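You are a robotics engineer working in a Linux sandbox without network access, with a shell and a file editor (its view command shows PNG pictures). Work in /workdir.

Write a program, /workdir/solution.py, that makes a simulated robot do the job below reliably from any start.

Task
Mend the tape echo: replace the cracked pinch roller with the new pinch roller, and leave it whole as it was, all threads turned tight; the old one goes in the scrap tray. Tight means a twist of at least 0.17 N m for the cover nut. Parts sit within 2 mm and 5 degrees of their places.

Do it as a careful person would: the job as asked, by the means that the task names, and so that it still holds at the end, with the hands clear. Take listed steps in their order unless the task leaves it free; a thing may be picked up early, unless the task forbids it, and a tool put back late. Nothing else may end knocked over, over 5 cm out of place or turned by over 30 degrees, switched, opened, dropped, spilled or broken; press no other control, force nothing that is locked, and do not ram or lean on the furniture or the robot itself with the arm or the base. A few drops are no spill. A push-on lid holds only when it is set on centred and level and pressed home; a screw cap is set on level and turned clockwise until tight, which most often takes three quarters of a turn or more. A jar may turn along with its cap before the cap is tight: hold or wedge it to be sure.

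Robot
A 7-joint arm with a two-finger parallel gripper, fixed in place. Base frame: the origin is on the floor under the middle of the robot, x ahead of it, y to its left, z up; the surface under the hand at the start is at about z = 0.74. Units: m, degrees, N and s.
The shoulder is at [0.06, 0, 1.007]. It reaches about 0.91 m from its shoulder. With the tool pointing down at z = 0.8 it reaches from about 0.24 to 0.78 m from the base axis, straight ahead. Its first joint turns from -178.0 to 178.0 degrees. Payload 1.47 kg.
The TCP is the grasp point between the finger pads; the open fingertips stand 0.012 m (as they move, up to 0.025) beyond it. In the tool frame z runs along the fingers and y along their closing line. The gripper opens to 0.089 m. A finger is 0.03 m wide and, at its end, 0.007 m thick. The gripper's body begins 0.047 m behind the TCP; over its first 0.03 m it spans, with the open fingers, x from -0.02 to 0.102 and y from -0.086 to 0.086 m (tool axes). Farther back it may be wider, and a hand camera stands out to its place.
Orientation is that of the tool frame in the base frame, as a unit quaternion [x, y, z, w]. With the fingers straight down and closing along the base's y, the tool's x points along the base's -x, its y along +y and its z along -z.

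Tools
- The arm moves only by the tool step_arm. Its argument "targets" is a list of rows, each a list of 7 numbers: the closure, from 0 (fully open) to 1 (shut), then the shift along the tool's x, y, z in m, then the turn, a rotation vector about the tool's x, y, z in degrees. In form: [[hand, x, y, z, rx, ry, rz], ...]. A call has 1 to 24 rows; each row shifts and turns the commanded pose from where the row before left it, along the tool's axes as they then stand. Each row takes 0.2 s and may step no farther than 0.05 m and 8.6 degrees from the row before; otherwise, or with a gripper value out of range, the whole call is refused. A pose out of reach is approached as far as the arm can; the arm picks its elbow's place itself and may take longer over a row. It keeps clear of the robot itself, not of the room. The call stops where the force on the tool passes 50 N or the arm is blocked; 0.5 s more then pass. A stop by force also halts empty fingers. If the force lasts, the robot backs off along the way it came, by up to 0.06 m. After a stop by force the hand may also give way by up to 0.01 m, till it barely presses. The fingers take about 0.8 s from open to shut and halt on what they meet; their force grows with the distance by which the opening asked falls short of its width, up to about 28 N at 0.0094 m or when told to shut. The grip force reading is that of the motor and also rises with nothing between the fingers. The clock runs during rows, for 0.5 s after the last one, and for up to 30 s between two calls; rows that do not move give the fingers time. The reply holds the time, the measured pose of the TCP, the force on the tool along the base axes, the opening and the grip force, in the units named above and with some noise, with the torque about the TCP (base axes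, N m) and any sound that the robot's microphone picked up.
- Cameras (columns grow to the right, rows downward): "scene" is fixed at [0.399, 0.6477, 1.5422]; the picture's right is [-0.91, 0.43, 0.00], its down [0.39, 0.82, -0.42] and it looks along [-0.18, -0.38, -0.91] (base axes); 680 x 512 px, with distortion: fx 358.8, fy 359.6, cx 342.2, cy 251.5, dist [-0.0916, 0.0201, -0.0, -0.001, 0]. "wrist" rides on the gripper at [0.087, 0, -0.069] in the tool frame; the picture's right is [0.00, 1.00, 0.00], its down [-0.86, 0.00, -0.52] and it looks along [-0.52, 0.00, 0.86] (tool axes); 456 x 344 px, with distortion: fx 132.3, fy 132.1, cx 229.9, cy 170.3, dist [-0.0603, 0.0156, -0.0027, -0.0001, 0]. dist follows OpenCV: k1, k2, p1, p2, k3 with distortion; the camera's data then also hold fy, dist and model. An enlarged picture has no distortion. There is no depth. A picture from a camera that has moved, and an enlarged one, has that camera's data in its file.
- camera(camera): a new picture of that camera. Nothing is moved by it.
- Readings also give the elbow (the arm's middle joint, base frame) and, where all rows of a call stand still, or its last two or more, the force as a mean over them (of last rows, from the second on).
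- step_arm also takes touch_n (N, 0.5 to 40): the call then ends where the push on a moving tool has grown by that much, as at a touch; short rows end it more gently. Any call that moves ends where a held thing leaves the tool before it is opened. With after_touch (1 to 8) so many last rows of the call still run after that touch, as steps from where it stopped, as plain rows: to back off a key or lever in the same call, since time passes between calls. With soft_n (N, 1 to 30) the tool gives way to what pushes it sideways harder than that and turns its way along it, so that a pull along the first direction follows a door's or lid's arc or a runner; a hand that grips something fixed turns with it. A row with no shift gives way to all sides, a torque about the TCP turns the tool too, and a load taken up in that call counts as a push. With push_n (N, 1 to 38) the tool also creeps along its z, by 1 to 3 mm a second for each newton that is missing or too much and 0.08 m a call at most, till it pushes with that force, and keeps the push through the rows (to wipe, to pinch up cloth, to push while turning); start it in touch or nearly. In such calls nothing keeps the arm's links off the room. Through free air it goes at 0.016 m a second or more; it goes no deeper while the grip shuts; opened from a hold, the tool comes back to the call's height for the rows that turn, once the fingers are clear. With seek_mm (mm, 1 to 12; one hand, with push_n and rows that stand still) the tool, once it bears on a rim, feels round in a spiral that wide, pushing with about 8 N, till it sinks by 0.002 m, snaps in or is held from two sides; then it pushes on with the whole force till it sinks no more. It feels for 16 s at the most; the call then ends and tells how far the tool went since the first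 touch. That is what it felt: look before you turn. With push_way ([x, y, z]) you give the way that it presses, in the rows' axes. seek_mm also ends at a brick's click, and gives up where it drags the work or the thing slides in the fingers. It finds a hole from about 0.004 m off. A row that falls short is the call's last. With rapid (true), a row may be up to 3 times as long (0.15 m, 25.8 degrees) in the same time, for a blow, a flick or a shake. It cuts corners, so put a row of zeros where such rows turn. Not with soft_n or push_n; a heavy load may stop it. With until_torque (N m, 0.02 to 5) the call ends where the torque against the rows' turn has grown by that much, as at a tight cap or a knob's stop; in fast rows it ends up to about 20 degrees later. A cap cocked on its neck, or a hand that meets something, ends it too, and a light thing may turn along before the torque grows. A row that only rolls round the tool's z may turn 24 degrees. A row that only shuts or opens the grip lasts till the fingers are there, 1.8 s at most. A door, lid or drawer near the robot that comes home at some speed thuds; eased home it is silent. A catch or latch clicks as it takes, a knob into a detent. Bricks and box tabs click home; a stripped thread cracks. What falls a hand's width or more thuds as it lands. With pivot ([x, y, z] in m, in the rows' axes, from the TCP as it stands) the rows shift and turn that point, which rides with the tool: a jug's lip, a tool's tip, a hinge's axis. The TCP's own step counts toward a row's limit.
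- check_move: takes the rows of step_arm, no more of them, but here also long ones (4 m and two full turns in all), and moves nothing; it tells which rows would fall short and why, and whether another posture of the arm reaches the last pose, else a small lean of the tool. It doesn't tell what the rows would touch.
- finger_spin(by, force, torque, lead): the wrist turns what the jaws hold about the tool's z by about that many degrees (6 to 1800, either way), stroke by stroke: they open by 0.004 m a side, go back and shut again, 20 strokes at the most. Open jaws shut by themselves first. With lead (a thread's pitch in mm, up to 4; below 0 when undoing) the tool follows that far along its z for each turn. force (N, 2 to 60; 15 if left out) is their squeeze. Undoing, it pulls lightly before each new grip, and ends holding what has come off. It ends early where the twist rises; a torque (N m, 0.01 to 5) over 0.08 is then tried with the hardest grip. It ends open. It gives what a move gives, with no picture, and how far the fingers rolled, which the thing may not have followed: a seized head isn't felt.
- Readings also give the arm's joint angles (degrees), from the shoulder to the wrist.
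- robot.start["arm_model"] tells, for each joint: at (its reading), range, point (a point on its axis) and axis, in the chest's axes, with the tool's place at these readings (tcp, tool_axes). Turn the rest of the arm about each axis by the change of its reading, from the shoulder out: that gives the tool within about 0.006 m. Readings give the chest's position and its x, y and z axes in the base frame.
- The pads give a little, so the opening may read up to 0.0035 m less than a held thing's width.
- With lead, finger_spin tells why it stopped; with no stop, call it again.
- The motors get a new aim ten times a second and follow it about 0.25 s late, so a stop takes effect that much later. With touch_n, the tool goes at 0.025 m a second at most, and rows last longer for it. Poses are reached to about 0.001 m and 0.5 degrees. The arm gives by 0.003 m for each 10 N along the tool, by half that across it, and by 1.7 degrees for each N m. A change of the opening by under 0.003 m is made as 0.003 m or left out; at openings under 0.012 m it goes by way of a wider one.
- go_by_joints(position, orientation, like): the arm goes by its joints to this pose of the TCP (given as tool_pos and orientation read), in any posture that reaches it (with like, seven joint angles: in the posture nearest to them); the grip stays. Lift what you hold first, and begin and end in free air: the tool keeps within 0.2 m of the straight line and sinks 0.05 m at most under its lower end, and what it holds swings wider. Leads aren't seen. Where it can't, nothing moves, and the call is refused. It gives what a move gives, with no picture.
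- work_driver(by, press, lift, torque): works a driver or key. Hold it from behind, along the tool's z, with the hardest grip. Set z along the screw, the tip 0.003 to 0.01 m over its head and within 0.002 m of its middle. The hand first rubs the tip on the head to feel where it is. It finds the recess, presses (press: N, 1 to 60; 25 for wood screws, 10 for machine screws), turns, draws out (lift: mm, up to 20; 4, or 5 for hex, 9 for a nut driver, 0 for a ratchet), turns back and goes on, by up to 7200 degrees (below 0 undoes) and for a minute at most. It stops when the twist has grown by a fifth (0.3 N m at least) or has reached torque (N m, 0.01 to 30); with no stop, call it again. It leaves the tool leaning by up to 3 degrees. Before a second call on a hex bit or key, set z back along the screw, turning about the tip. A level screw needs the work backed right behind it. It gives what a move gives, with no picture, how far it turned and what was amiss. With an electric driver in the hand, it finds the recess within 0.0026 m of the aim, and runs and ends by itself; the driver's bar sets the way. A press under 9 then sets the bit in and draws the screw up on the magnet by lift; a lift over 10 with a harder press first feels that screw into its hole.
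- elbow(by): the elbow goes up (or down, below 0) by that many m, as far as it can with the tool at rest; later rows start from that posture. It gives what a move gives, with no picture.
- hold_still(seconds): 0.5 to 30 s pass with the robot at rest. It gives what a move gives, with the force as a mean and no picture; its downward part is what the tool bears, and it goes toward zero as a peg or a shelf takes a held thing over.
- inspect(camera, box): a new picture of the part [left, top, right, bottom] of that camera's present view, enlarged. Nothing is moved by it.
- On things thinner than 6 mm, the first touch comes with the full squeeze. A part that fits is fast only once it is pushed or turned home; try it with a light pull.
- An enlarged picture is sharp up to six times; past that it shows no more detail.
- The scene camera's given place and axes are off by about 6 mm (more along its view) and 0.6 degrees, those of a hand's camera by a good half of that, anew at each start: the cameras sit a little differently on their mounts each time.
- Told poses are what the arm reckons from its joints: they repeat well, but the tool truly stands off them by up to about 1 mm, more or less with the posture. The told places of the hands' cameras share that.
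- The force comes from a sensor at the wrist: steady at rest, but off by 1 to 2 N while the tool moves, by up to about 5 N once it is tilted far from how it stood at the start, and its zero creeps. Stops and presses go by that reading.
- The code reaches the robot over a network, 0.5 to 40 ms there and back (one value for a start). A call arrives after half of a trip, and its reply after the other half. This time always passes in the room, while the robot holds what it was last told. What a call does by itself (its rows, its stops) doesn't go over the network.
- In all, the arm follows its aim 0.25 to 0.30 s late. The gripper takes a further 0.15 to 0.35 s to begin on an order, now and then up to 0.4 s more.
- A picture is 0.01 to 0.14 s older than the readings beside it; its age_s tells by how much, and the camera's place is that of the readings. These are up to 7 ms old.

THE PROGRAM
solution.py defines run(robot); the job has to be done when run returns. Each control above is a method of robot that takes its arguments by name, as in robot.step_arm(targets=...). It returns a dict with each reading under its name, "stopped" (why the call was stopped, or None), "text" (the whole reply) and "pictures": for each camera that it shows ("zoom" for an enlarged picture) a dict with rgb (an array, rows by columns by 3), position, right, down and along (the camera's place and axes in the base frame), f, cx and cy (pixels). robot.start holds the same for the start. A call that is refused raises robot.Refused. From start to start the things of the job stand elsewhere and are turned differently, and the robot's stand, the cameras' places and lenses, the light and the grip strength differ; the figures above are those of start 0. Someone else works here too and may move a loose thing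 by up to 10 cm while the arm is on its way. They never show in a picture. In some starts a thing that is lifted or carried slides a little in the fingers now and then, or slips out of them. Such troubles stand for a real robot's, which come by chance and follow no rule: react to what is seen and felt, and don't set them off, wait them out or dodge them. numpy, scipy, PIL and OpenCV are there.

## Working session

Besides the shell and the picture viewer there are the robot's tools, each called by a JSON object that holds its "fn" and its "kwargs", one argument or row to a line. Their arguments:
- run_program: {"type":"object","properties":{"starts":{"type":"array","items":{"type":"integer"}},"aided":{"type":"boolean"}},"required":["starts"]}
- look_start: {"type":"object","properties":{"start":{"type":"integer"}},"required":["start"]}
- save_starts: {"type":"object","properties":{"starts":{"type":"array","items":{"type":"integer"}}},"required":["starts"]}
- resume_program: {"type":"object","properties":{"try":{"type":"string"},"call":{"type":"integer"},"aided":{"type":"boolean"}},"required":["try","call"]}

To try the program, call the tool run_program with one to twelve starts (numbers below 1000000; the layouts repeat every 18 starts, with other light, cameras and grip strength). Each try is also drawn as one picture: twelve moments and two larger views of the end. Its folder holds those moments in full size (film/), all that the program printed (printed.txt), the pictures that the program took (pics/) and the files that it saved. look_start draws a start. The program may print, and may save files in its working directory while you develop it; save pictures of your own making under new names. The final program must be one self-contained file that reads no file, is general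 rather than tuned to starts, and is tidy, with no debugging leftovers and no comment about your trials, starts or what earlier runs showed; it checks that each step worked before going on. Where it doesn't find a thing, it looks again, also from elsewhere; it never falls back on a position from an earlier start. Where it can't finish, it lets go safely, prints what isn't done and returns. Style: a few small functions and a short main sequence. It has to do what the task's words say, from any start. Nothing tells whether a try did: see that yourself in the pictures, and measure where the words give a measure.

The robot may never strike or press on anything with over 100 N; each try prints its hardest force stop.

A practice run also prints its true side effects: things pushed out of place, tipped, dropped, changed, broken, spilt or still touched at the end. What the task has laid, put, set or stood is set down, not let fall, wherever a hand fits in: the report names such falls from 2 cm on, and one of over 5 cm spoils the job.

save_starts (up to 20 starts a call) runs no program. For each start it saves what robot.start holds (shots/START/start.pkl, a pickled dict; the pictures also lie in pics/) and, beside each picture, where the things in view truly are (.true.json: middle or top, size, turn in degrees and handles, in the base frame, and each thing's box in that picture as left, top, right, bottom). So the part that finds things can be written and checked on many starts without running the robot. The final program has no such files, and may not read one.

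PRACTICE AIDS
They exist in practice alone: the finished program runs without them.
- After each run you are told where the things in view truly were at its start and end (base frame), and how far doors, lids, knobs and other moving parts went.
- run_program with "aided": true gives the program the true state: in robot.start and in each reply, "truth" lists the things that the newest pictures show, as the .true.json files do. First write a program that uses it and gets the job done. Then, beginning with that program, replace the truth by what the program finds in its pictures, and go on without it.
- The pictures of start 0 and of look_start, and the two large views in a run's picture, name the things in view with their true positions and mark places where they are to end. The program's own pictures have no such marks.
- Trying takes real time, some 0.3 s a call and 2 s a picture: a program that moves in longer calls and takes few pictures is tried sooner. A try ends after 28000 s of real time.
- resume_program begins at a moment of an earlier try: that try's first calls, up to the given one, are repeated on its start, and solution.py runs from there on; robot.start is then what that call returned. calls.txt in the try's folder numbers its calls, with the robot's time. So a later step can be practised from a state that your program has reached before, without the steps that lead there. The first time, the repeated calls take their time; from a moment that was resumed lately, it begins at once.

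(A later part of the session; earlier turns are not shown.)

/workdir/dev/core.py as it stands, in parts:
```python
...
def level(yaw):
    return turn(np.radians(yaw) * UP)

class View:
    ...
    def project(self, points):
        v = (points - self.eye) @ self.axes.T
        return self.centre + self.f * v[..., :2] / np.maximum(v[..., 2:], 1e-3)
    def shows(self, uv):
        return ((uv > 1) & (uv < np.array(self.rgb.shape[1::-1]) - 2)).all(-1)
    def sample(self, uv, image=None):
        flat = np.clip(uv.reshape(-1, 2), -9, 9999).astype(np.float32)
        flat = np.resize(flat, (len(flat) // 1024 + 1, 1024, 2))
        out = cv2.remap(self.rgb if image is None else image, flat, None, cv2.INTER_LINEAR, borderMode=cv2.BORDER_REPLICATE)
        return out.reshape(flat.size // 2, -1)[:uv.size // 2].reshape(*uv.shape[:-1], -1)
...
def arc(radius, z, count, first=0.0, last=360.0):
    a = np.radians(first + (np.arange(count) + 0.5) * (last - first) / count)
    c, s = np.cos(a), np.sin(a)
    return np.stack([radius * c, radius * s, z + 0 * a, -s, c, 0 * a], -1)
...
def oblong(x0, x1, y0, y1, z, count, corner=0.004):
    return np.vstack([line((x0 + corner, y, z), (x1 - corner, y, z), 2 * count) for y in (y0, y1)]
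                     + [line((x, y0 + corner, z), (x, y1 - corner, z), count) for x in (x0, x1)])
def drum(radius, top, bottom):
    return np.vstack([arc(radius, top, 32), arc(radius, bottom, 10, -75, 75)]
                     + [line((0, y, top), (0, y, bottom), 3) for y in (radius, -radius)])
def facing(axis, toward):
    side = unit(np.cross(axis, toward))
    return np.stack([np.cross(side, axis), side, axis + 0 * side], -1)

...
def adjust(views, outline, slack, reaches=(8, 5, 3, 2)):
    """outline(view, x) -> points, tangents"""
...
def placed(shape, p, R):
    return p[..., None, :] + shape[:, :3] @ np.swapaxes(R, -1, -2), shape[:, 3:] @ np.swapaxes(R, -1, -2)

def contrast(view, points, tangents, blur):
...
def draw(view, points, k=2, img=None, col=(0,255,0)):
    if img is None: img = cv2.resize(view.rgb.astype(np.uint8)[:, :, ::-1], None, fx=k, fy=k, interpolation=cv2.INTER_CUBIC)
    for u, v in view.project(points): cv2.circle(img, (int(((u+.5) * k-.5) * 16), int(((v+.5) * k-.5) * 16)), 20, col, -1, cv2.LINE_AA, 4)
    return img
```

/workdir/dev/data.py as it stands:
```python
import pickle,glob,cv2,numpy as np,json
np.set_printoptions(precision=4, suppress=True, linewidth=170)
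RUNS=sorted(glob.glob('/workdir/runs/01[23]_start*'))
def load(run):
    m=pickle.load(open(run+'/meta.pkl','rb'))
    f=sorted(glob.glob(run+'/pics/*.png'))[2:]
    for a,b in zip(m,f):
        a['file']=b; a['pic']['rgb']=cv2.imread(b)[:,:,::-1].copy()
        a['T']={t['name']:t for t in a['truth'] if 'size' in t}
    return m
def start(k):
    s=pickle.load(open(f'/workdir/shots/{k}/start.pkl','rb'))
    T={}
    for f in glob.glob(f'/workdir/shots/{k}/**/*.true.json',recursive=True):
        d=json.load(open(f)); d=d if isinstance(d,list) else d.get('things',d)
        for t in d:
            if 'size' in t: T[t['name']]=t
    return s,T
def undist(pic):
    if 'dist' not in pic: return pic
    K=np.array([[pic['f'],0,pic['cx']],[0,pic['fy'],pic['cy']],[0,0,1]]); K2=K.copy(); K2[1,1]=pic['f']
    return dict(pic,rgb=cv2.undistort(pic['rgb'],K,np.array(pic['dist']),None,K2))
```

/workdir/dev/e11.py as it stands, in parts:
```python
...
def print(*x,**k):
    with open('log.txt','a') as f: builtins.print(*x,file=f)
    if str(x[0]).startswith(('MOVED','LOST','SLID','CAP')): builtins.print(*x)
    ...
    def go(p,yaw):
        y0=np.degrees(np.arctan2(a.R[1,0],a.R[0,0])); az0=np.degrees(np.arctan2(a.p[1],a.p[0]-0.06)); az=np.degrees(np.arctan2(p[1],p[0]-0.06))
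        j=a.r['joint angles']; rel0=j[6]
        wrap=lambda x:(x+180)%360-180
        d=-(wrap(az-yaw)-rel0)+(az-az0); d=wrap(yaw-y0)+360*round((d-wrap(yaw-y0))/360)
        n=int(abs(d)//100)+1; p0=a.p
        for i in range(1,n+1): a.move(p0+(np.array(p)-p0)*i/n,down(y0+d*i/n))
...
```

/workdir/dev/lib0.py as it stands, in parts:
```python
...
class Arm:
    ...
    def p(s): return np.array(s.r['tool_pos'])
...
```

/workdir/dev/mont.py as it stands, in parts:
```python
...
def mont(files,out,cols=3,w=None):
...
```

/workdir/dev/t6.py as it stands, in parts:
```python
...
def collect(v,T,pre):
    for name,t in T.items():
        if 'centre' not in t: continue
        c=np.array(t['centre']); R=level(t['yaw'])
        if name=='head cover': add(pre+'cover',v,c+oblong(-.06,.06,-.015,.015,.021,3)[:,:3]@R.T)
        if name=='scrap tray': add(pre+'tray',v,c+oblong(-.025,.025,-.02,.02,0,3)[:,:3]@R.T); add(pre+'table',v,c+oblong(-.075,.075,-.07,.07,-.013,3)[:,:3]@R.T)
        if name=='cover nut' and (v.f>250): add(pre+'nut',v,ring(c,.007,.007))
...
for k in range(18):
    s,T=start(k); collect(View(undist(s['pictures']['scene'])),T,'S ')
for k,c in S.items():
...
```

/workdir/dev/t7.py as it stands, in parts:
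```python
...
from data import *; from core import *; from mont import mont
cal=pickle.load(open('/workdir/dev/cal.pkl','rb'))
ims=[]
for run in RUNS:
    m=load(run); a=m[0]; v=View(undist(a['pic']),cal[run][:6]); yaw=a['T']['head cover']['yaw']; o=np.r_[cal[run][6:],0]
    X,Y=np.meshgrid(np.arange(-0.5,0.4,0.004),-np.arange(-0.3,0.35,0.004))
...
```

View /workdir/dev/a.png

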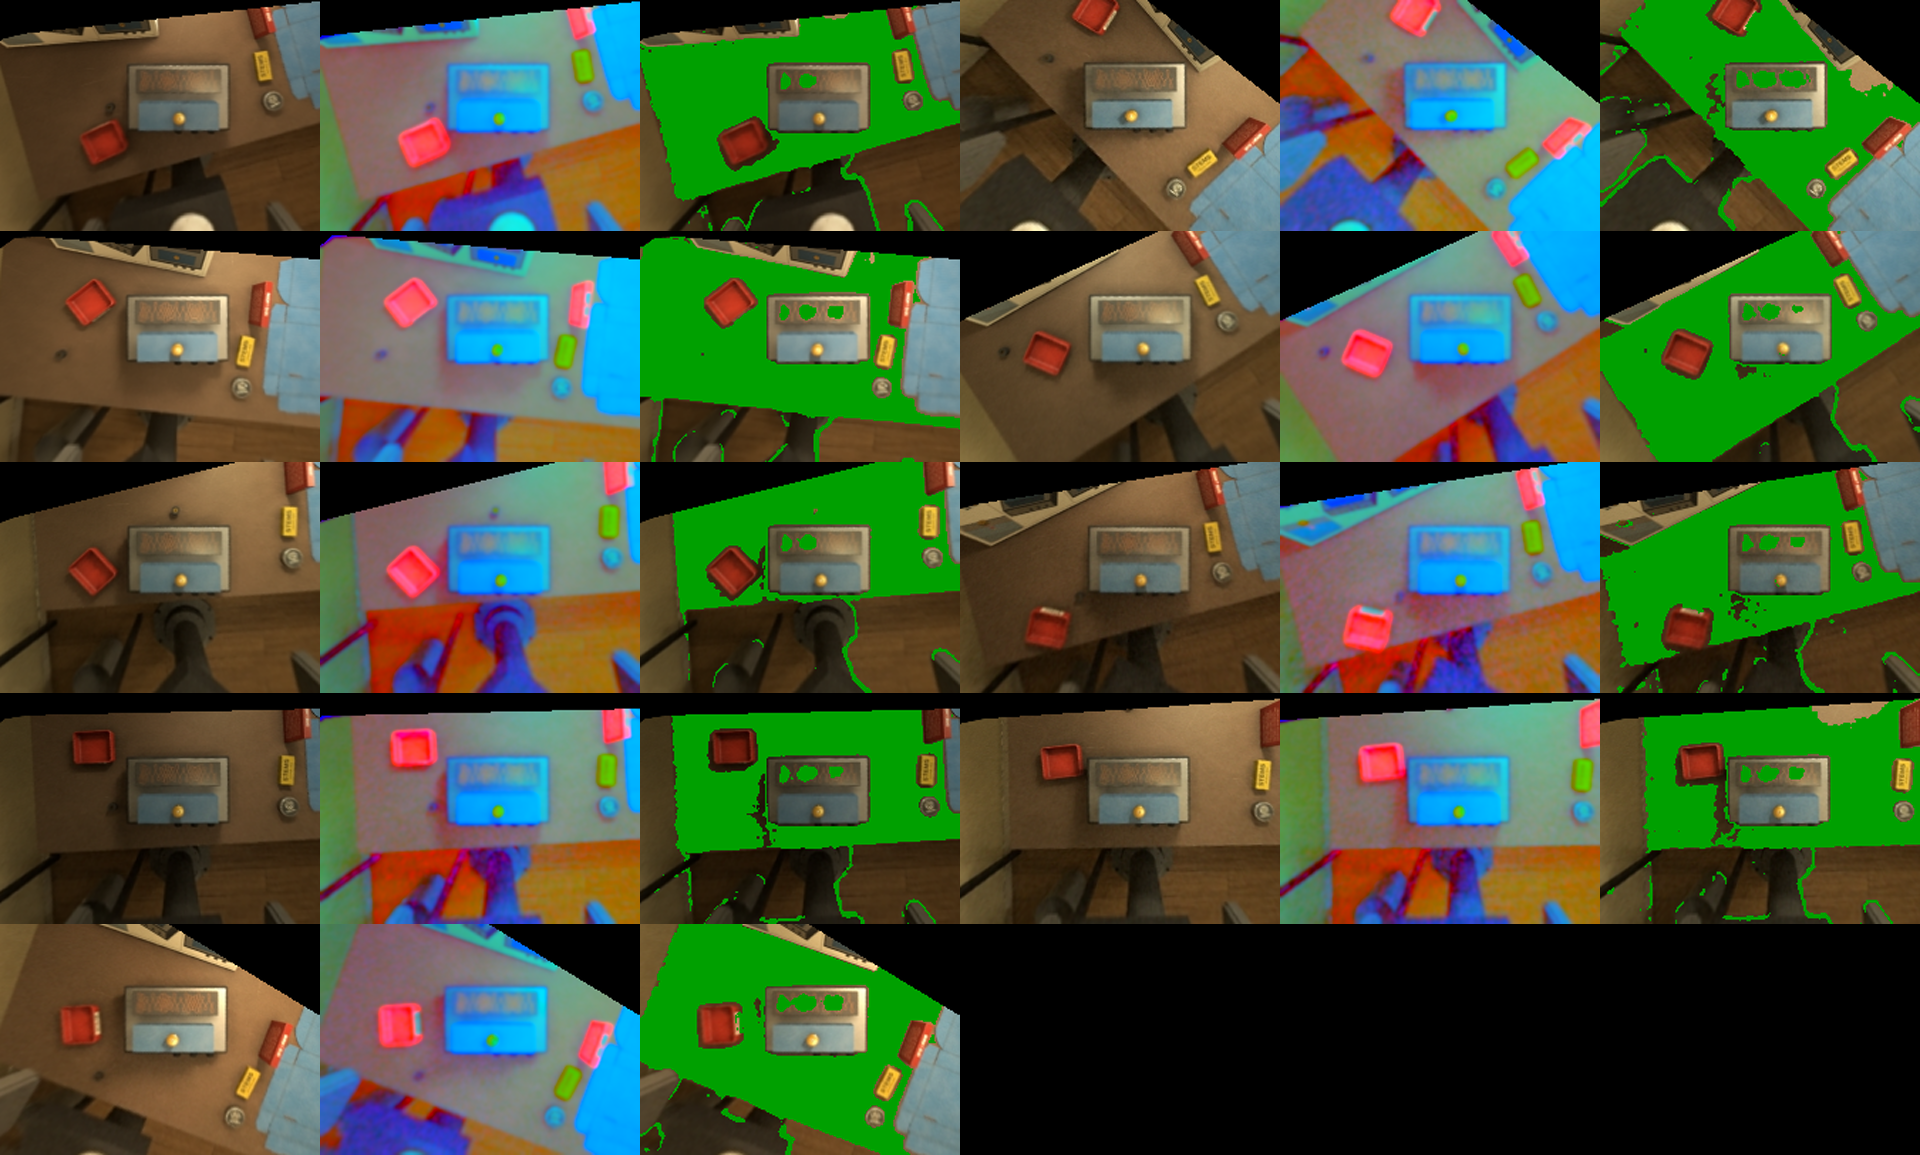

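```bash
cd /workdir; cat >> dev/core.py <<'E'

CELL = 0.004
PLAN = np.stack(np.meshgrid(*[np.arange(-0.9, 1.0, CELL)] * 2, indexing="ij"), -1)
def at(xy, z):
    return np.concatenate([xy[..., :2], np.broadcast_to(z, xy.shape[:-1])[..., None]], -1)
def peaks(score, places, count, apart):
    score, found = score.copy(), []
    for _ in range(count):
        i = np.argmax(score)
        found.append(i)
        score[np.linalg.norm(places - places[i], axis=-1) < apart] = -np.inf
    return found
def patches(view, z, hue, inside, outsides, count=3):
    """Places and yaws at which the points `inside` have more of a hue than each group of `outsides`."""
    uv = view.project(at(PLAN, z))
    plan = np.log(view.sample(uv) + 6) @ np.float32(hue)
    def mean(points, yaw):
        kernel = np.zeros((81, 81), np.float32)
        np.add.at(kernel, tuple(np.rint(points[:, :3] @ level(yaw)[:2].T / CELL + 40).astype(int).T), 1 / len(points))
        return cv2.filter2D(plan, -1, kernel)
    yaws = np.arange(0, 180, 10)
    score = np.array([np.min([mean(part, yaw) for part in inside], 0) - np.max([mean(part, yaw) for part in outsides], 0) for yaw in yaws])
    best = np.where(view.shows(uv) & (np.linalg.norm(PLAN, axis=-1) > 0.25), score.max(0), -9).ravel()
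    return [(PLAN.reshape(-1, 2)[i], yaws[score.reshape(len(yaws), -1)[:, i].argmax()], best[i]) for i in peaks(best, PLAN.reshape(-1, 2), count, 0.06)]
E
cat > dev/t8.py <<'E'
import sys,time; sys.path.insert(0,'/workdir/dev')
from data import *; from core import *; from mont import mont
cal=pickle.load(open('/workdir/dev/cal.pkl','rb'))
BL=[oblong(a,b,-.016,.016,0,5,0) for a,b in ((-.075,-.025),(.025,.075))]
OUT=[arc(.004,0,8),oblong(-.105,.105,-.06,.06,0,12,0)]
def show(tag,c,t):
    print(tag,' | '.join('%.0fmm %d° %.2f'%(np.linalg.norm(p-t['centre'][:2])*1000,(y-t['yaw']+90)%180-90,s) for p,y,s in c))
t0=time.time()
for k in range(18):
    s,T=start(k); v=View(undist(s['pictures']['scene']))
    show(k,patches(v,0.853,(-1,0,1),BL,OUT),T['head cover'])
print(time.time()-t0)
TI=[arc(.02,0,12),oblong(-.04,.04,-.033,.033,0,5,0)]; TO=[oblong(-.07,.07,-.062,.062,0,8,0)]
for run in RUNS:
    m=load(run); v=View(undist(m[0]['pic']),cal[run][:6])
    show(run[-7:]+' cover',patches(v,0.853,(-1,0,1),BL,OUT,2),m[0]['T']['head cover'])
    show('        tray',patches(v,0.76,(1,-1,0),TI,TO,2),m[0]['T']['scrap tray'])
E
python3 dev/t8.py
```

```text
0 9mm -2° 0.69 | 320mm -62° 0.50 | 867mm -52° 0.44
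1 19mm 6° 0.56 | 215mm 86° 0.36 | 344mm -84° 0.36
2 155mm -67° 0.57 | 87mm 53° 0.51 | 10mm 3° 0.45
3 15mm -6° 0.57 | 645mm -66° 0.44 | 395mm 34° 0.33
4 4mm -1° 0.75 | 385mm 89° 0.46 | 545mm -81° 0.40
5 10mm -11° 0.85 | 1064mm 79° 0.39 | 386mm 89° 0.39
6 15mm 0° 0.70 | 1497mm -30° 0.53 | 658mm 60° 0.41
7 7mm 3° 0.58 | 311mm -47° 0.54 | 617mm -7° 0.41
8 302mm 71° 0.32 | 108mm -49° 0.32 | 745mm -19° 0.31
9 9mm -1° 0.67 | 583mm 19° 0.47 | 592mm -41° 0.43
10 5mm -7° 0.71 | 449mm 83° 0.44 | 660mm -27° 0.33
11 10mm 12° 0.55 | 270mm -68° 0.37 | 774mm 42° 0.33
12 9mm -7° 0.69 | 263mm 43° 0.51 | 726mm 3° 0.44
13 6mm 7° 0.73 | 92mm -3° 0.45 | 740mm -33° 0.36
14 29mm 15° 0.50 | 347mm -75° 0.49 | 385mm -55° 0.38
15 12mm 9° 0.79 | 291mm 59° 0.53 | 1066mm 59° 0.40
16 18mm -4° 0.66 | 303mm -84° 0.49 | 447mm -74° 0.44
17 19mm -8° 0.66 | 514mm 62° 0.41 | 342mm 62° 0.38
15.255630016326904
_start1 cover 7mm -4° 0.81 | 312mm -74° 0.42
        tray 4mm 1° 0.86 | 532mm 71° 0.45
_start3 cover 9mm 4° 0.78 | 281mm 44° 0.34Traceback (most recent call last):
  File "/workdir/dev/t8.py", line 17, in <module>
    show('        tray',patches(v,0.76,(1,-1,0),TI,TO,2),m[0]['T']['scrap tray'])
    ~~~~^^^^^^^^^^^^^^^^^^^^^^^^^^^^^^^^^^^^^^^^^^^^^^^^^^^^^^^^^^^^^^^^^^^^^^^^^
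  File "/workdir/dev/t8.py", line 7, in show
    print(tag,' | '.join('%.0fmm %d° %.2f'%(np.linalg.norm(p-t['centre'][:2])*1000,(y-t['yaw']+90)%180-90,s) for p,y,s in c))
              ~~~~~~~~~~^^^^^^^^^^^^^^^^^^^^^^^^^^^^^^^^^^^^^^^^^^^^^^^^^^^^^^^^^^^^^^^^^^^^^^^^^^^^^^^^^^^^^^^^^^^^^^^^^^^^
  File "/workdir/dev/t8.py", line 7, in <genexpr>
    print(tag,' | '.join('%.0fmm %d° %.2f'%(np.linalg.norm(p-t['centre'][:2])*1000,(y-t['yaw']+90)%180-90,s) for p,y,s in c))
                                                             ~^^^^^^^^^^
KeyError: 'centre'
```

```bash
cd /workdir; sed -i "s/    return m$/    for a in m:\n        for t in a['T'].values(): t.setdefault('centre',t.get('top'))\n    return m/" dev/data.py; python3 dev/t8.py | tail -18
cat > dev/t9.py <<'E'
import sys,time; sys.path.insert(0,'/workdir/dev')
from data import *; from core import *; from mont import mont
cal=pickle.load(open('/workdir/dev/cal.pkl','rb'))
S=np.vstack([drum(0.01145,0.0068,-0.0068)[::2],arc(0.0052,0.007,10)])
ims=[]
for run in RUNS:
    m=load(run); T=[a['T']['new pinch roller'] for a in m if 'new pinch roller' in a['T']][0]; c=np.array(T['centre']); out=[]; t0=time.time()
    for a in m[1:7]:
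        v=View(a['pic'],cal[run][:6])
        g=np.stack(np.meshgrid(*[np.arange(-.45,.45,.0025)]*2),-1).reshape(-1,2)+cal[run][6:]; g=at(g,0.747); g=g[v.shows(v.project(g))]
        if not len(g): continue
        s=contrast(v,*placed(S,g,facing(UP,v.eye-g)),1.3)
        out+=[(s[i],np.linalg.norm(g[i]-c)*1000) for i in peaks(s,g,3,0.02)]
        if v.shows(v.project(c)): ims.append(draw(v,placed(S,c,facing(UP,v.eye-c))[0][:0],1))
    print(run[-7:],'%.1fs'%(time.time()-t0),' | '.join('%.2f %.0fmm'%o for o in sorted(out)[::-1][:5]))
mont(ims[:8],'/workdir/dev/a.png',4)
E
python3 dev/t9.py
```

```text
_start1 cover 7mm -4° 0.81 | 312mm -74° 0.42
        tray 4mm 1° 0.86 | 532mm 71° 0.45
_start3 cover 9mm 4° 0.78 | 281mm 44° 0.34
        tray 8mm 6° 0.85 | 525mm -24° 0.52
_start5 cover 10mm -1° 0.79 | 238mm 79° 0.46
        tray 6mm 1° 0.84 | 453mm 21° 0.43
_start2 cover 9mm 3° 0.79 | 279mm -57° 0.43
        tray 4mm -4° 0.87 | 483mm -54° 0.46
_start4 cover 6mm 9° 0.79 | 315mm -61° 0.29
        tray 6mm -4° 0.83 | 617mm -44° 0.57
_start6 cover 8mm 0° 0.82 | 279mm -80° 0.48
        tray 8mm 2° 0.84 | 585mm -38° 0.46
_start7 cover 12mm 3° 0.81 | 343mm -87° 0.39
        tray 4mm 0° 0.91 | 530mm -90° 0.62
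_start8 cover 9mm 11° 0.80 | 560mm -49° 0.36
        tray 8mm 5° 0.88 | 569mm 85° 0.64
_start9 cover 11mm -1° 0.76 | 259mm 69° 0.35
        tray 8mm -4° 0.83 | 523mm -44° 0.45
_start1 1.4s 0.61 4mm | 0.56 195mm | 0.51 113mm | 0.46 449mm | 0.43 436mm
_start3 1.6s 0.60 278mm | 0.54 3mm | 0.51 500mm | 0.47 496mm | 0.44 600mm
_start5 1.5s 0.58 325mm | 0.56 2mm | 0.48 507mm | 0.45 579mm | 0.44 219mm
_start2 1.7s 0.54 386mm | 0.54 1mm | 0.44 108mm | 0.43 611mm | 0.43 172mm
_start4 1.5s 0.62 3mm | 0.58 190mm | 0.49 341mm | 0.46 310mm | 0.43 336mm
_start6 1.3s 0.55 176mm | 0.55 2mm | 0.52 396mm | 0.44 481mm | 0.44 125mm
_start7 1.3s 0.58 182mm | 0.53 3mm | 0.51 484mm | 0.47 593mm | 0.47 582mm
_start8 1.5s 0.59 294mm | 0.53 465mm | 0.45 375mm | 0.45 2mm | 0.45 403mm
_start9 1.6s 0.55 3mm | 0.49 109mm | 0.49 233mm | 0.38 517mm | 0.38 506mm
```

View /workdir/dev/a.png

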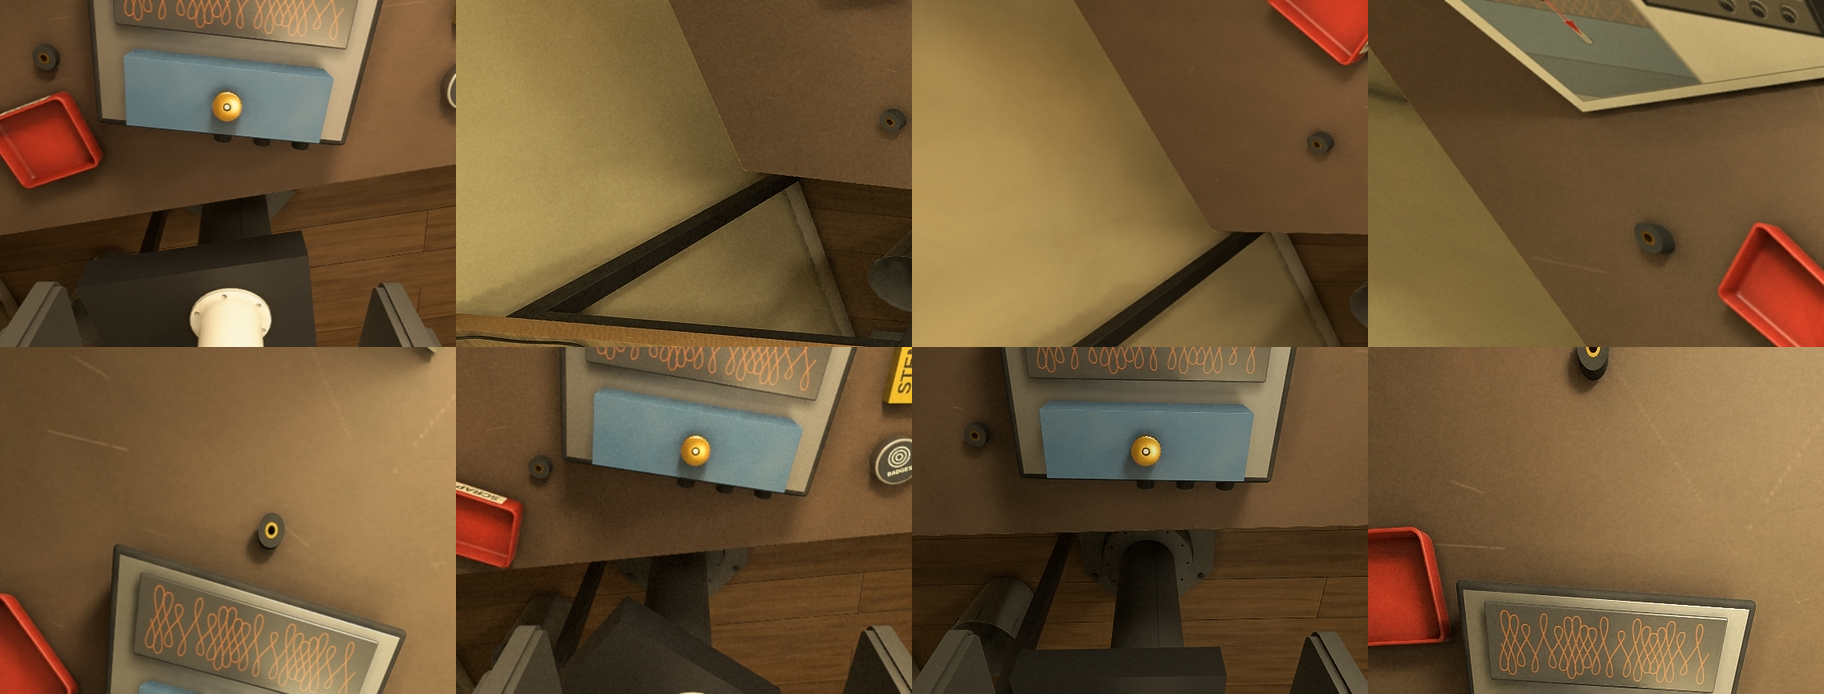

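```bash
cd /workdir; grep -h "CAP push" runs/01[23]_*/log.txt | cut -c1-80; cat > dev/t10.py <<'E'
import sys,time; sys.path.insert(0,'/workdir/dev')
from data import *; from core import *; from mont import mont
cal=pickle.load(open('/workdir/dev/cal.pkl','rb'))
for k in range(18):
    s,T=start(k); c=T['head cover']['centre']; print(k,s['tool_pos'],s['orientation'],s['joint angles'][6],'echo r %.2f az %.0f'%(np.hypot(c[0]-.06,c[1]),np.degrees(np.arctan2(c[1],c[0]-.06))))
ims=[]
for run in RUNS[:6]:
    m=load(run); a=[a for a in m if a['tag']=='in tray'][0]; v=View(a['pic'],cal[run][:6]); t=a['T']['scrap tray']; p=np.array(t['centre'])
    def out(v,x): return placed(oblong(-.05-x[3],.05+x[3],-.0425-x[4],.0425+x[4],0.766,8,0.012),np.r_[p[:2]+x[:2],0],level(t['yaw']+x[2]))
    a2=[a for a in m if a['tag']=='tray'][0]; v=View(a2['pic'],cal[run][:6])
    x,q,r,w=adjust([v],out,[.003,.003,2,.001,.001]); print(x,q); ims.append(draw(v,out(v,x)[0],1))
mont(ims,'/workdir/dev/a.png',3)
E
python3 dev/t10.py
```

```text
CAP push 16 snap [-2.3, 1.2, 15.3] 0.867 0.8657
CAP push 25 snap [-0.7, -1.9, 25.2] 0.8681 0.8661
CAP push 25 snap [-1.3, -0.7, 24.6] 0.8676 0.8662
CAP push 25 snap [-2.1, 0.9, 25.2] 0.868 0.8664
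CAP push 16 snap [-2.3, 1.0, 16.0] 0.8679 0.8664
CAP push 25 snap [-1.6, 1.8, 25.1] 0.8677 0.8661
0 [0.1506, 0.4311, 1.1102] [0.0, 1.0, 0.0, 0.0] -102.0 echo r 0.57 az 50
1 [0.2738, -0.2727, 1.0634] [-0.001, 1.0, 0.002, 0.001] 128.0 echo r 0.37 az -10
2 [0.4308, 0.0689, 1.0757] [-0.001, 1.0, -0.001, 0.001] -139.9 echo r 0.56 az -9
3 [0.4483, -0.1124, 1.1138] [0.0, 1.0, 0.0, -0.001] 158.9 echo r 0.50 az 8
4 [0.4203, 0.3291, 1.0704] [0.0, 1.0, 0.0, 0.0] -137.5 echo r 0.53 az 55
5 [0.3765, 0.1068, 1.0958] [0.001, 1.0, -0.001, -0.001] -140.5 echo r 0.59 az 46
6 [0.407, -0.0316, 1.0586] [0.0, 1.0, 0.0, 0.0] -148.2 echo r 0.50 az 39
7 [0.3916, -0.0034, 1.086] [0.0, 1.0, 0.0, 0.0] -138.3 echo r 0.49 az -2
8 [0.3851, -0.0702, 1.087] [0.0, 1.0, 0.0, 0.0] 159.7 echo r 0.50 az 3
9 [0.388, -0.2522, 1.1125] [-0.002, 1.0, 0.0, 0.0] 142.1 echo r 0.48 az -10
10 [0.1627, 0.3917, 1.0785] [0.001, 1.0, 0.0, 0.0] -104.6 echo r 0.56 az 48
11 [0.2236, 0.3699, 1.1192] [0.001, 1.0, 0.0, 0.0] -113.8 echo r 0.42 az 14
12 [0.1477, 0.3718, 1.0977] [-0.001, 1.0, 0.0, 0.0] -103.4 echo r 0.50 az 39
13 [0.2343, 0.4754, 1.1234] [0.0, 1.0, 0.0, 0.0] -110.1 echo r 0.37 az 19
14 [0.3565, -0.0058, 1.0917] [0.0, 1.0, 0.0, 0.0] -138.0 echo r 0.36 az -6
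15 [0.2388, 0.3257, 1.1377] [-0.001, 1.0, 0.0, -0.001] -119.1 echo r 0.53 az 56
16 [0.0832, 0.363, 1.0439] [0.0, 1.0, 0.0, 0.0] -94.0 echo r 0.45 az 40
17 [0.4023, -0.0724, 1.0427] [0.0, 1.0, 0.0, 0.001] -151.9 echo r 0.38 az -18
[ 0.0018 -0.0004  0.2715 -0.0003  0.    ] 0.9575566136586723
[-0.0003  0.002   0.1377 -0.0012 -0.0016] 0.9463564024863627
[ 0.0011  0.0003 -0.2408 -0.0012 -0.0003] 0.9570460797165561
[ 0.0004  0.0003 -0.3831 -0.0001 -0.0003] 0.9812791891382484
[ 0.0015  0.0003 -0.2668  0.     -0.0013] 0.9657418816595156
[-0.0006  0.0016 -0.237  -0.0011 -0.0001] 0.9111673295447655
```

View /workdir/dev/a.png

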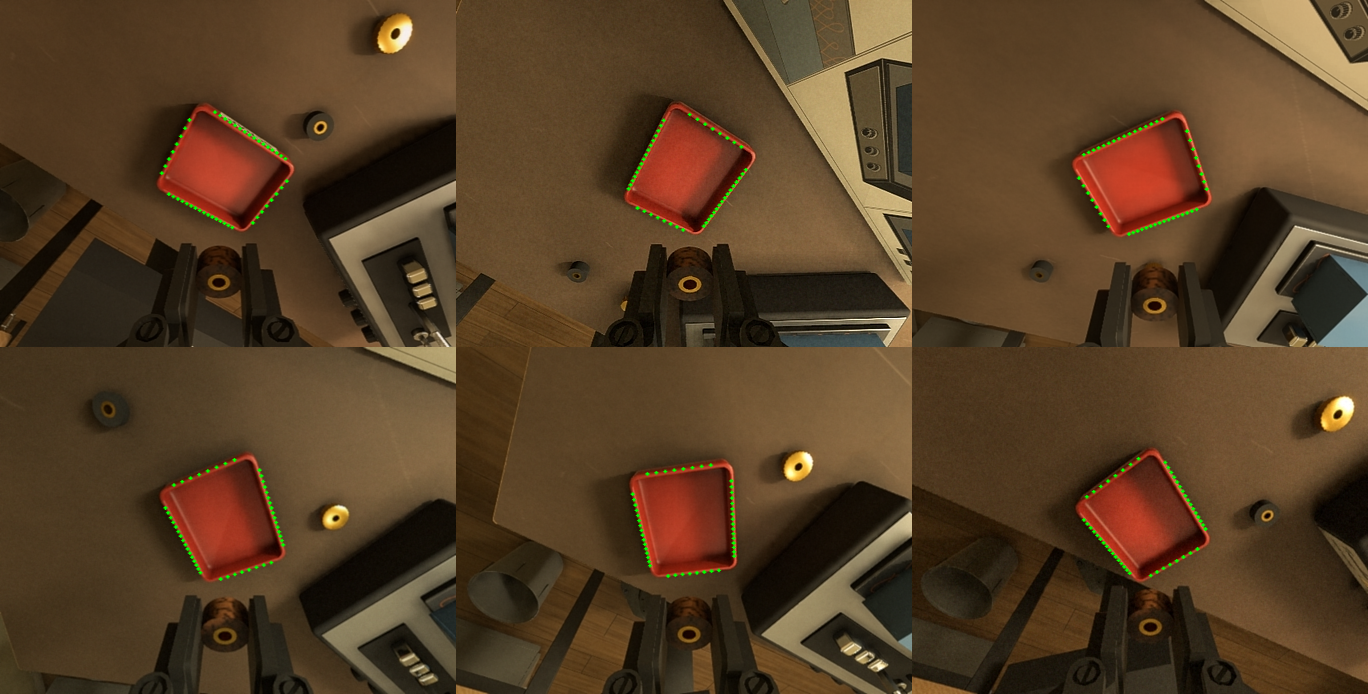

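Create /workdir/dev/main.py:
```python
"""Replace the pinch roller of a tape echo.

Things are found by matching their outlines in the wrist camera's pictures, and
set down or fitted by touch. A step that goes amiss looks for its part anew.
Lengths are in metres, angles in degrees, heights of things above the table.
"""
from collections import namedtuple
from dataclasses import dataclass

import cv2
import numpy as np
from scipy.optimize import least_squares
from scipy.spatial.transform import Rotation

UP = np.array([0.0, 0.0, 1.0])
SHOULDER = np.array([0.06, 0.0, 1.007])
WRIST, WRIST_REACH = 0.25, 0.69         # wrist behind the TCP, and from the shoulder
FULL_OPENING = 0.0888
FINGERTIP, HALF_FINGER = 0.0249, 0.015  # tip beyond the TCP when gripping; half its width
SHUT_TIP = 0.0243
CARRY, LOOKOUT = 0.175, 0.36            # heights of the TCP
TIPPING = (-30, 60)                     # a quarter turn of leans that clear the table
TWIST = 0.28                            # N m, for the cover nut
CELL = 0.004
PLAN = np.stack(np.meshgrid(*[np.arange(-0.9, 1.0, CELL)] * 2, indexing="ij"), -1)

Pose = namedtuple("Pose", "p R")
Hold = namedtuple("Hold", "offset tilt")  # in the tool's axes; the lean that sets the part upright


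class Setback(Exception):
    """The step at hand went amiss and has to begin anew."""


# ---------------------------------------------------------------- geometry

def unit(v):
    return v / (np.linalg.norm(v, axis=-1, keepdims=True) + 1e-12)


def wrap(angle):
    return (angle + 180) % 360 - 180


def turn(rotvec):
    return Rotation.from_rotvec(rotvec, degrees=True).as_matrix()


def heading(v):
    return np.degrees(np.arctan2(v[1], v[0]))


def azimuth(p):
    return heading(p[:2] - SHOULDER[:2])


def outward(yaw, p):
    """Of a yaw and its opposite, the one that points away from the robot at p."""
    return yaw if abs(wrap(yaw - azimuth(p))) <= 90 else yaw + 180


def slant(R):
    return np.degrees(np.arccos(np.clip(R[2, 2], -1, 1)))


def tool_axes(yaw, lean):
    """Fingers down and closing level, the camera's side toward `yaw` and raised by `lean`."""
    return turn(yaw * UP) @ np.diag([1.0, -1.0, -1.0]) @ turn([0, lean, 0])


def at(xy, z):
    return np.concatenate([xy[..., :2], np.broadcast_to(z, xy.shape[:-1])[..., None]], -1)


def square(half, step):
    side = np.arange(-half, half + step / 2, step)
    return at(np.stack(np.meshgrid(side, side), -1).reshape(-1, 2), 0.0)


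def peaks(score, places, count, apart):
    """Indices of the best scores whose places lie apart."""
    score, best = score.copy(), []
    for _ in range(count):
        best.append(np.argmax(score))
        score[np.linalg.norm(places - places[best[-1]], axis=-1) < apart] = -np.inf
    return best


# ---------------------------------------------------------------- the things
# An outline is an array of rows: a point on an edge, and the edge's direction there.

def arc(radius, z, count, spread=180):
    a = np.radians(spread * ((2 * np.arange(count) + 1) / count - 1))
    return np.stack([radius * np.cos(a), radius * np.sin(a), z + 0 * a, -np.sin(a), np.cos(a), 0 * a], -1)


def line(a, b, count):
    a, b = np.array(a, float), np.array(b, float)
    return np.array([[*(a + (b - a) * (i + 0.5) / count), *unit(b - a)] for i in range(count)])


def oblong(x0, x1, y0, y1, z, count, corner=0.004):
    return np.vstack([line((x0 + corner, y, z), (x1 - corner, y, z), 2 * count) for y in (y0, y1)]
                     + [line((x, y0 + corner, z), (x, y1 - corner, z), count) for x in (x0, x1)])


def drum(radius, near, far, *rings):
    """A round part as an eye on its +x side sees it, with rings (radius, z) on the near face."""
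    return np.vstack([arc(radius, near, 30), arc(radius, far, 10, 75)]
                     + [line((0, y, near), (0, y, far), 3) for y in (radius, -radius)]
                     + [arc(*ring, 20 // len(rings)) for ring in rings])


@dataclass(eq=False)
class Thing:
    name: str
    span: float                 # width of the view that shows it well
    top: np.ndarray             # outline from above
    under: np.ndarray = None    # outline from below, for round parts
    width: float = 0.0
    height: float = 0.0
    tint: str = None
    seat: tuple = None          # its middle when in place, in the echo's axes
    proud: float = 0.0          # how far above that it rests until pressed or turned home

    @property
    def round(self):
        return self.under is not None

    def rest(self, R):
        """Height of the middle above what the thing lies on."""
        angle = np.radians(slant(R))
        return (self.height * abs(np.cos(angle)) + self.width * np.sin(angle)) / 2

    def placed(self, p, R, eye, shape=None):
        """Points and directions of the outline that faces the eye, at one or many places."""
        outline = self.top
        if self.round:
            outline, axis = (self.top, R[:, 2]) if np.mean((eye - p) @ R[:, 2]) > 0 else (self.under, -R[:, 2])
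            side = unit(np.cross(axis, eye - p))
            R = np.stack([np.cross(side, axis), side, axis + 0 * side], -1)
        outline, axes = outline if shape is None else shape, np.swapaxes(R, -1, -2)
        return p[..., None, :] + outline[:, :3] @ axes, outline[:, 3:] @ axes


# The echo's axes stand on the table under its stud, x along the cover and y to the rear.
SPINDLE = (0.0502, -0.006)
WINDOW = (0.0, 0.07, 0.074)
ECHO_BLOCKS = [                 # x from, to, y from, to, top
    (-0.025, 0.085, -0.06, -0.04, 0.045),       # knobs
    (-0.124, 0.124, -0.045, 0.117, 0.0655),     # deck
    (-0.081, 0.081, -0.024, 0.024, 0.069),      # plate
    (-0.099, 0.099, 0.042, 0.099, 0.074),       # window
    (-0.068, -0.015, -0.001, 0.015, 0.088),     # heads
    (0.046, 0.054, -0.010, 0.012, 0.1),         # spindle and capstan
    (-0.004, 0.004, -0.004, 0.004, 0.121)]      # stud
TRAY_BLOCKS = [(-0.05, 0.05, -0.043, 0.043, 0.026), (-0.044, 0.044, -0.037, 0.037, 0.004)]
COVER_BLOCK = (-0.085, 0.085, -0.028, 0.028)
DECK = oblong(-0.118, 0.118, -0.039, 0.1113, 0.0655, 10)
ROLLER_FACE = drum(0.01145, 0.0068, -0.0068, (0.00524, 0.0071), (0.00326, 0.0071))
TINTS = {"grey": (0, 0), "orange": (0.4, -0.37), "brass": (0.25, -0.95), "blue": (-0.26, 0.29), "red": (1.05, -0.2)}

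SHUT_ECHO = Thing("tape echo", 0.26, np.vstack([DECK, oblong(*COVER_BLOCK, 0.108, 8),
                                                oblong(-0.0987, 0.0987, 0.042, 0.0988, 0.074, 4)]))
OPEN_ECHO = Thing("tape echo", 0.24, np.vstack([DECK[DECK[:, 1] < 0.04],
                                                oblong(-0.0811, 0.0811, -0.0243, 0.0243, 0.0688, 8)]))
TRAY = Thing("scrap tray", 0.18, oblong(-0.05, 0.05, -0.0425, 0.0425, 0.026, 8, 0.012), tint="red")
COVER = Thing("head cover", 0.22, np.vstack([oblong(*COVER_BLOCK, 0.021, 10), arc(0.0037, 0.021, 8)]),
              None, 0.056, 0.042, "blue", (0, 0, 0.087))
NUT = Thing("cover nut", 0.06, drum(0.0116, 0.007, -0.0026, (0.00326, 0.007)),
            drum(0.0116, 0.0026, -0.007, (0.0065, 0.007), (0.00326, 0.007)),
            0.023, 0.014, "brass", (0, 0, 0.115), 0.006)
CAP = Thing("roller cap", 0.06, drum(0.0093, 0.0047, -0.0053, (0.0068, 0.0055)),
            drum(0.0093, 0.0053, -0.0047, (0.003, 0.0053)),
            0.019, 0.011, "grey", (*SPINDLE, 0.096), 0.0015)
OLD_ROLLER = Thing("cracked roller", 0.06, ROLLER_FACE, ROLLER_FACE, 0.023, 0.014, "orange", (*SPINDLE, 0.083))
NEW_ROLLER = Thing("new roller", 0.06, ROLLER_FACE, ROLLER_FACE, 0.023, 0.014, "grey", (*SPINDLE, 0.083))

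# A mark is a hue (weights of red, green and blue), the points that have it and those that lack it.
COVER_MARK = ((-1, 0, 1), [oblong(x, x + 0.05, -0.016, 0.016, 0, 5, 0) for x in (-0.075, 0.025)],
              [arc(0.004, 0, 8), oblong(-0.105, 0.105, -0.06, 0.06, 0, 12, 0)])
MARKS = {SHUT_ECHO: COVER_MARK,
         COVER: (*COVER_MARK[:2], COVER_MARK[2][1:]),
         TRAY: ((1, -1, 0), [arc(0.02, 0, 12), oblong(-0.04, 0.04, -0.033, 0.033, 0, 5, 0)],
                [oblong(-0.07, 0.07, -0.062, 0.062, 0, 8, 0)])}


def lying(tilt, yaws):
    return [turn(yaw * UP) @ turn([0, tilt, 0]) for yaw in yaws]


ATTITUDES = [R for tilt, step in ((0, 360), (30, 45), (60, 30), (90, 20), (120, 30), (150, 45), (180, 360))
             for R in lying(tilt, range(0, 360, step))]


# ---------------------------------------------------------------- seeing

class View:
    """A picture without distortion, its camera corrected by the error of the mount."""

    def __init__(self, picture, mount):
        self.rgb = picture["rgb"].astype(np.float32)
        self.f, self.centre = picture["f"], np.array([picture["cx"], picture["cy"]])
        self.told = np.array(picture["position"]), np.array([picture[k] for k in ("right", "down", "along")])
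        self.remount(mount)

    def remount(self, mount):
        eye, axes = self.told
        self.eye, self.axes = eye + mount[:3] @ axes, turn(mount[3:]) @ axes
        return self

    def project(self, points):
        v = (points - self.eye) @ self.axes.T
        return self.centre + self.f * v[..., :2] / np.maximum(v[..., 2:], 1e-3)

    def shows(self, uv):
        return ((uv > 1) & (uv < np.array(self.rgb.shape[1::-1]) - 2)).all(-1)

    def sample(self, uv, image=None):
        count = uv.size // 2
        flat = np.resize(np.clip(uv, -9, 9999).astype(np.float32), (count // 1024 + 1, 1024, 2))
        out = cv2.remap(self.rgb if image is None else image, flat, None, cv2.INTER_LINEAR,
                        borderMode=cv2.BORDER_REPLICATE)
        return out.reshape(-1, 3)[:count].reshape(*uv.shape[:-1], 3)

    def colour(self, points):
        """Logarithms of red over green, blue over green, and green."""
        return np.log(self.sample(self.project(points)) + 6) @ np.array([[1, 0, 0], [-1, -1, 1], [0, 1, 0]])

    def strokes(self, points, directions):
        uv = self.project(points)
        along = unit(self.project(points + 1e-4 * directions) - uv)
        return uv, along, along[..., ::-1] * [1, -1]

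    def contrast(self, points, directions, blur):
        """From 0 to 1: how much the colour changes across each outline rather than along it."""
        image = cv2.GaussianBlur(self.rgb, (0, 0), blur)
        uv, along, across = self.strokes(points, directions)

        def step(way):
            a, b = self.sample(uv + blur * way, image), self.sample(uv - blur * way, image)
            return np.linalg.norm(a - b, axis=-1) / (40 + (a + b).mean(-1))

        excess = np.maximum(step(across) - step(along), 0)
        return (excess / (excess + 0.06) * self.shows(uv)).mean(-1)

    def edges(self, points, directions, reach):
        """For each point of an outline: the edge nearby, its normal and how distinct it is."""
        uv, along, across = self.strokes(points, directions)
        steps = np.linspace(-1, 1, 21)
        normal = across[:, None]
        probes = [uv[:, None] + reach * steps[:, None] * normal + k * along[:, None] for k in (-1.5, 0, 1.5)]
        rise = np.linalg.norm(np.mean([self.sample(q + normal) - self.sample(q - normal) for q in probes], 0), axis=-1)
        peak = (rise[:, 1:-1] >= rise[:, :-2]) & (rise[:, 1:-1] >= rise[:, 2:])
        best = 1 + np.argmax(peak * rise[:, 1:-1] * np.exp(-2 * steps[1:-1] ** 2), 1)
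        a, b, c = (rise[np.arange(len(uv)), best + k] for k in (-1, 0, 1))
        shift = steps[best] + 0.1 * np.clip(0.5 * (a - c) / np.minimum(a - 2 * b + c, -1e-6), -1, 1)
        weight = b ** 2 / (b ** 2 + (4 + 0.08 * self.sample(uv).mean(-1)) ** 2)
        return uv + reach * shift[:, None] * across, across, weight * self.shows(uv) * peak.any(1)


def refine(view, thing, start, slack, axes):
    """Draw an outline onto the edges nearby; slack says how freely it shifts and turns in these axes."""
    def pose(x):
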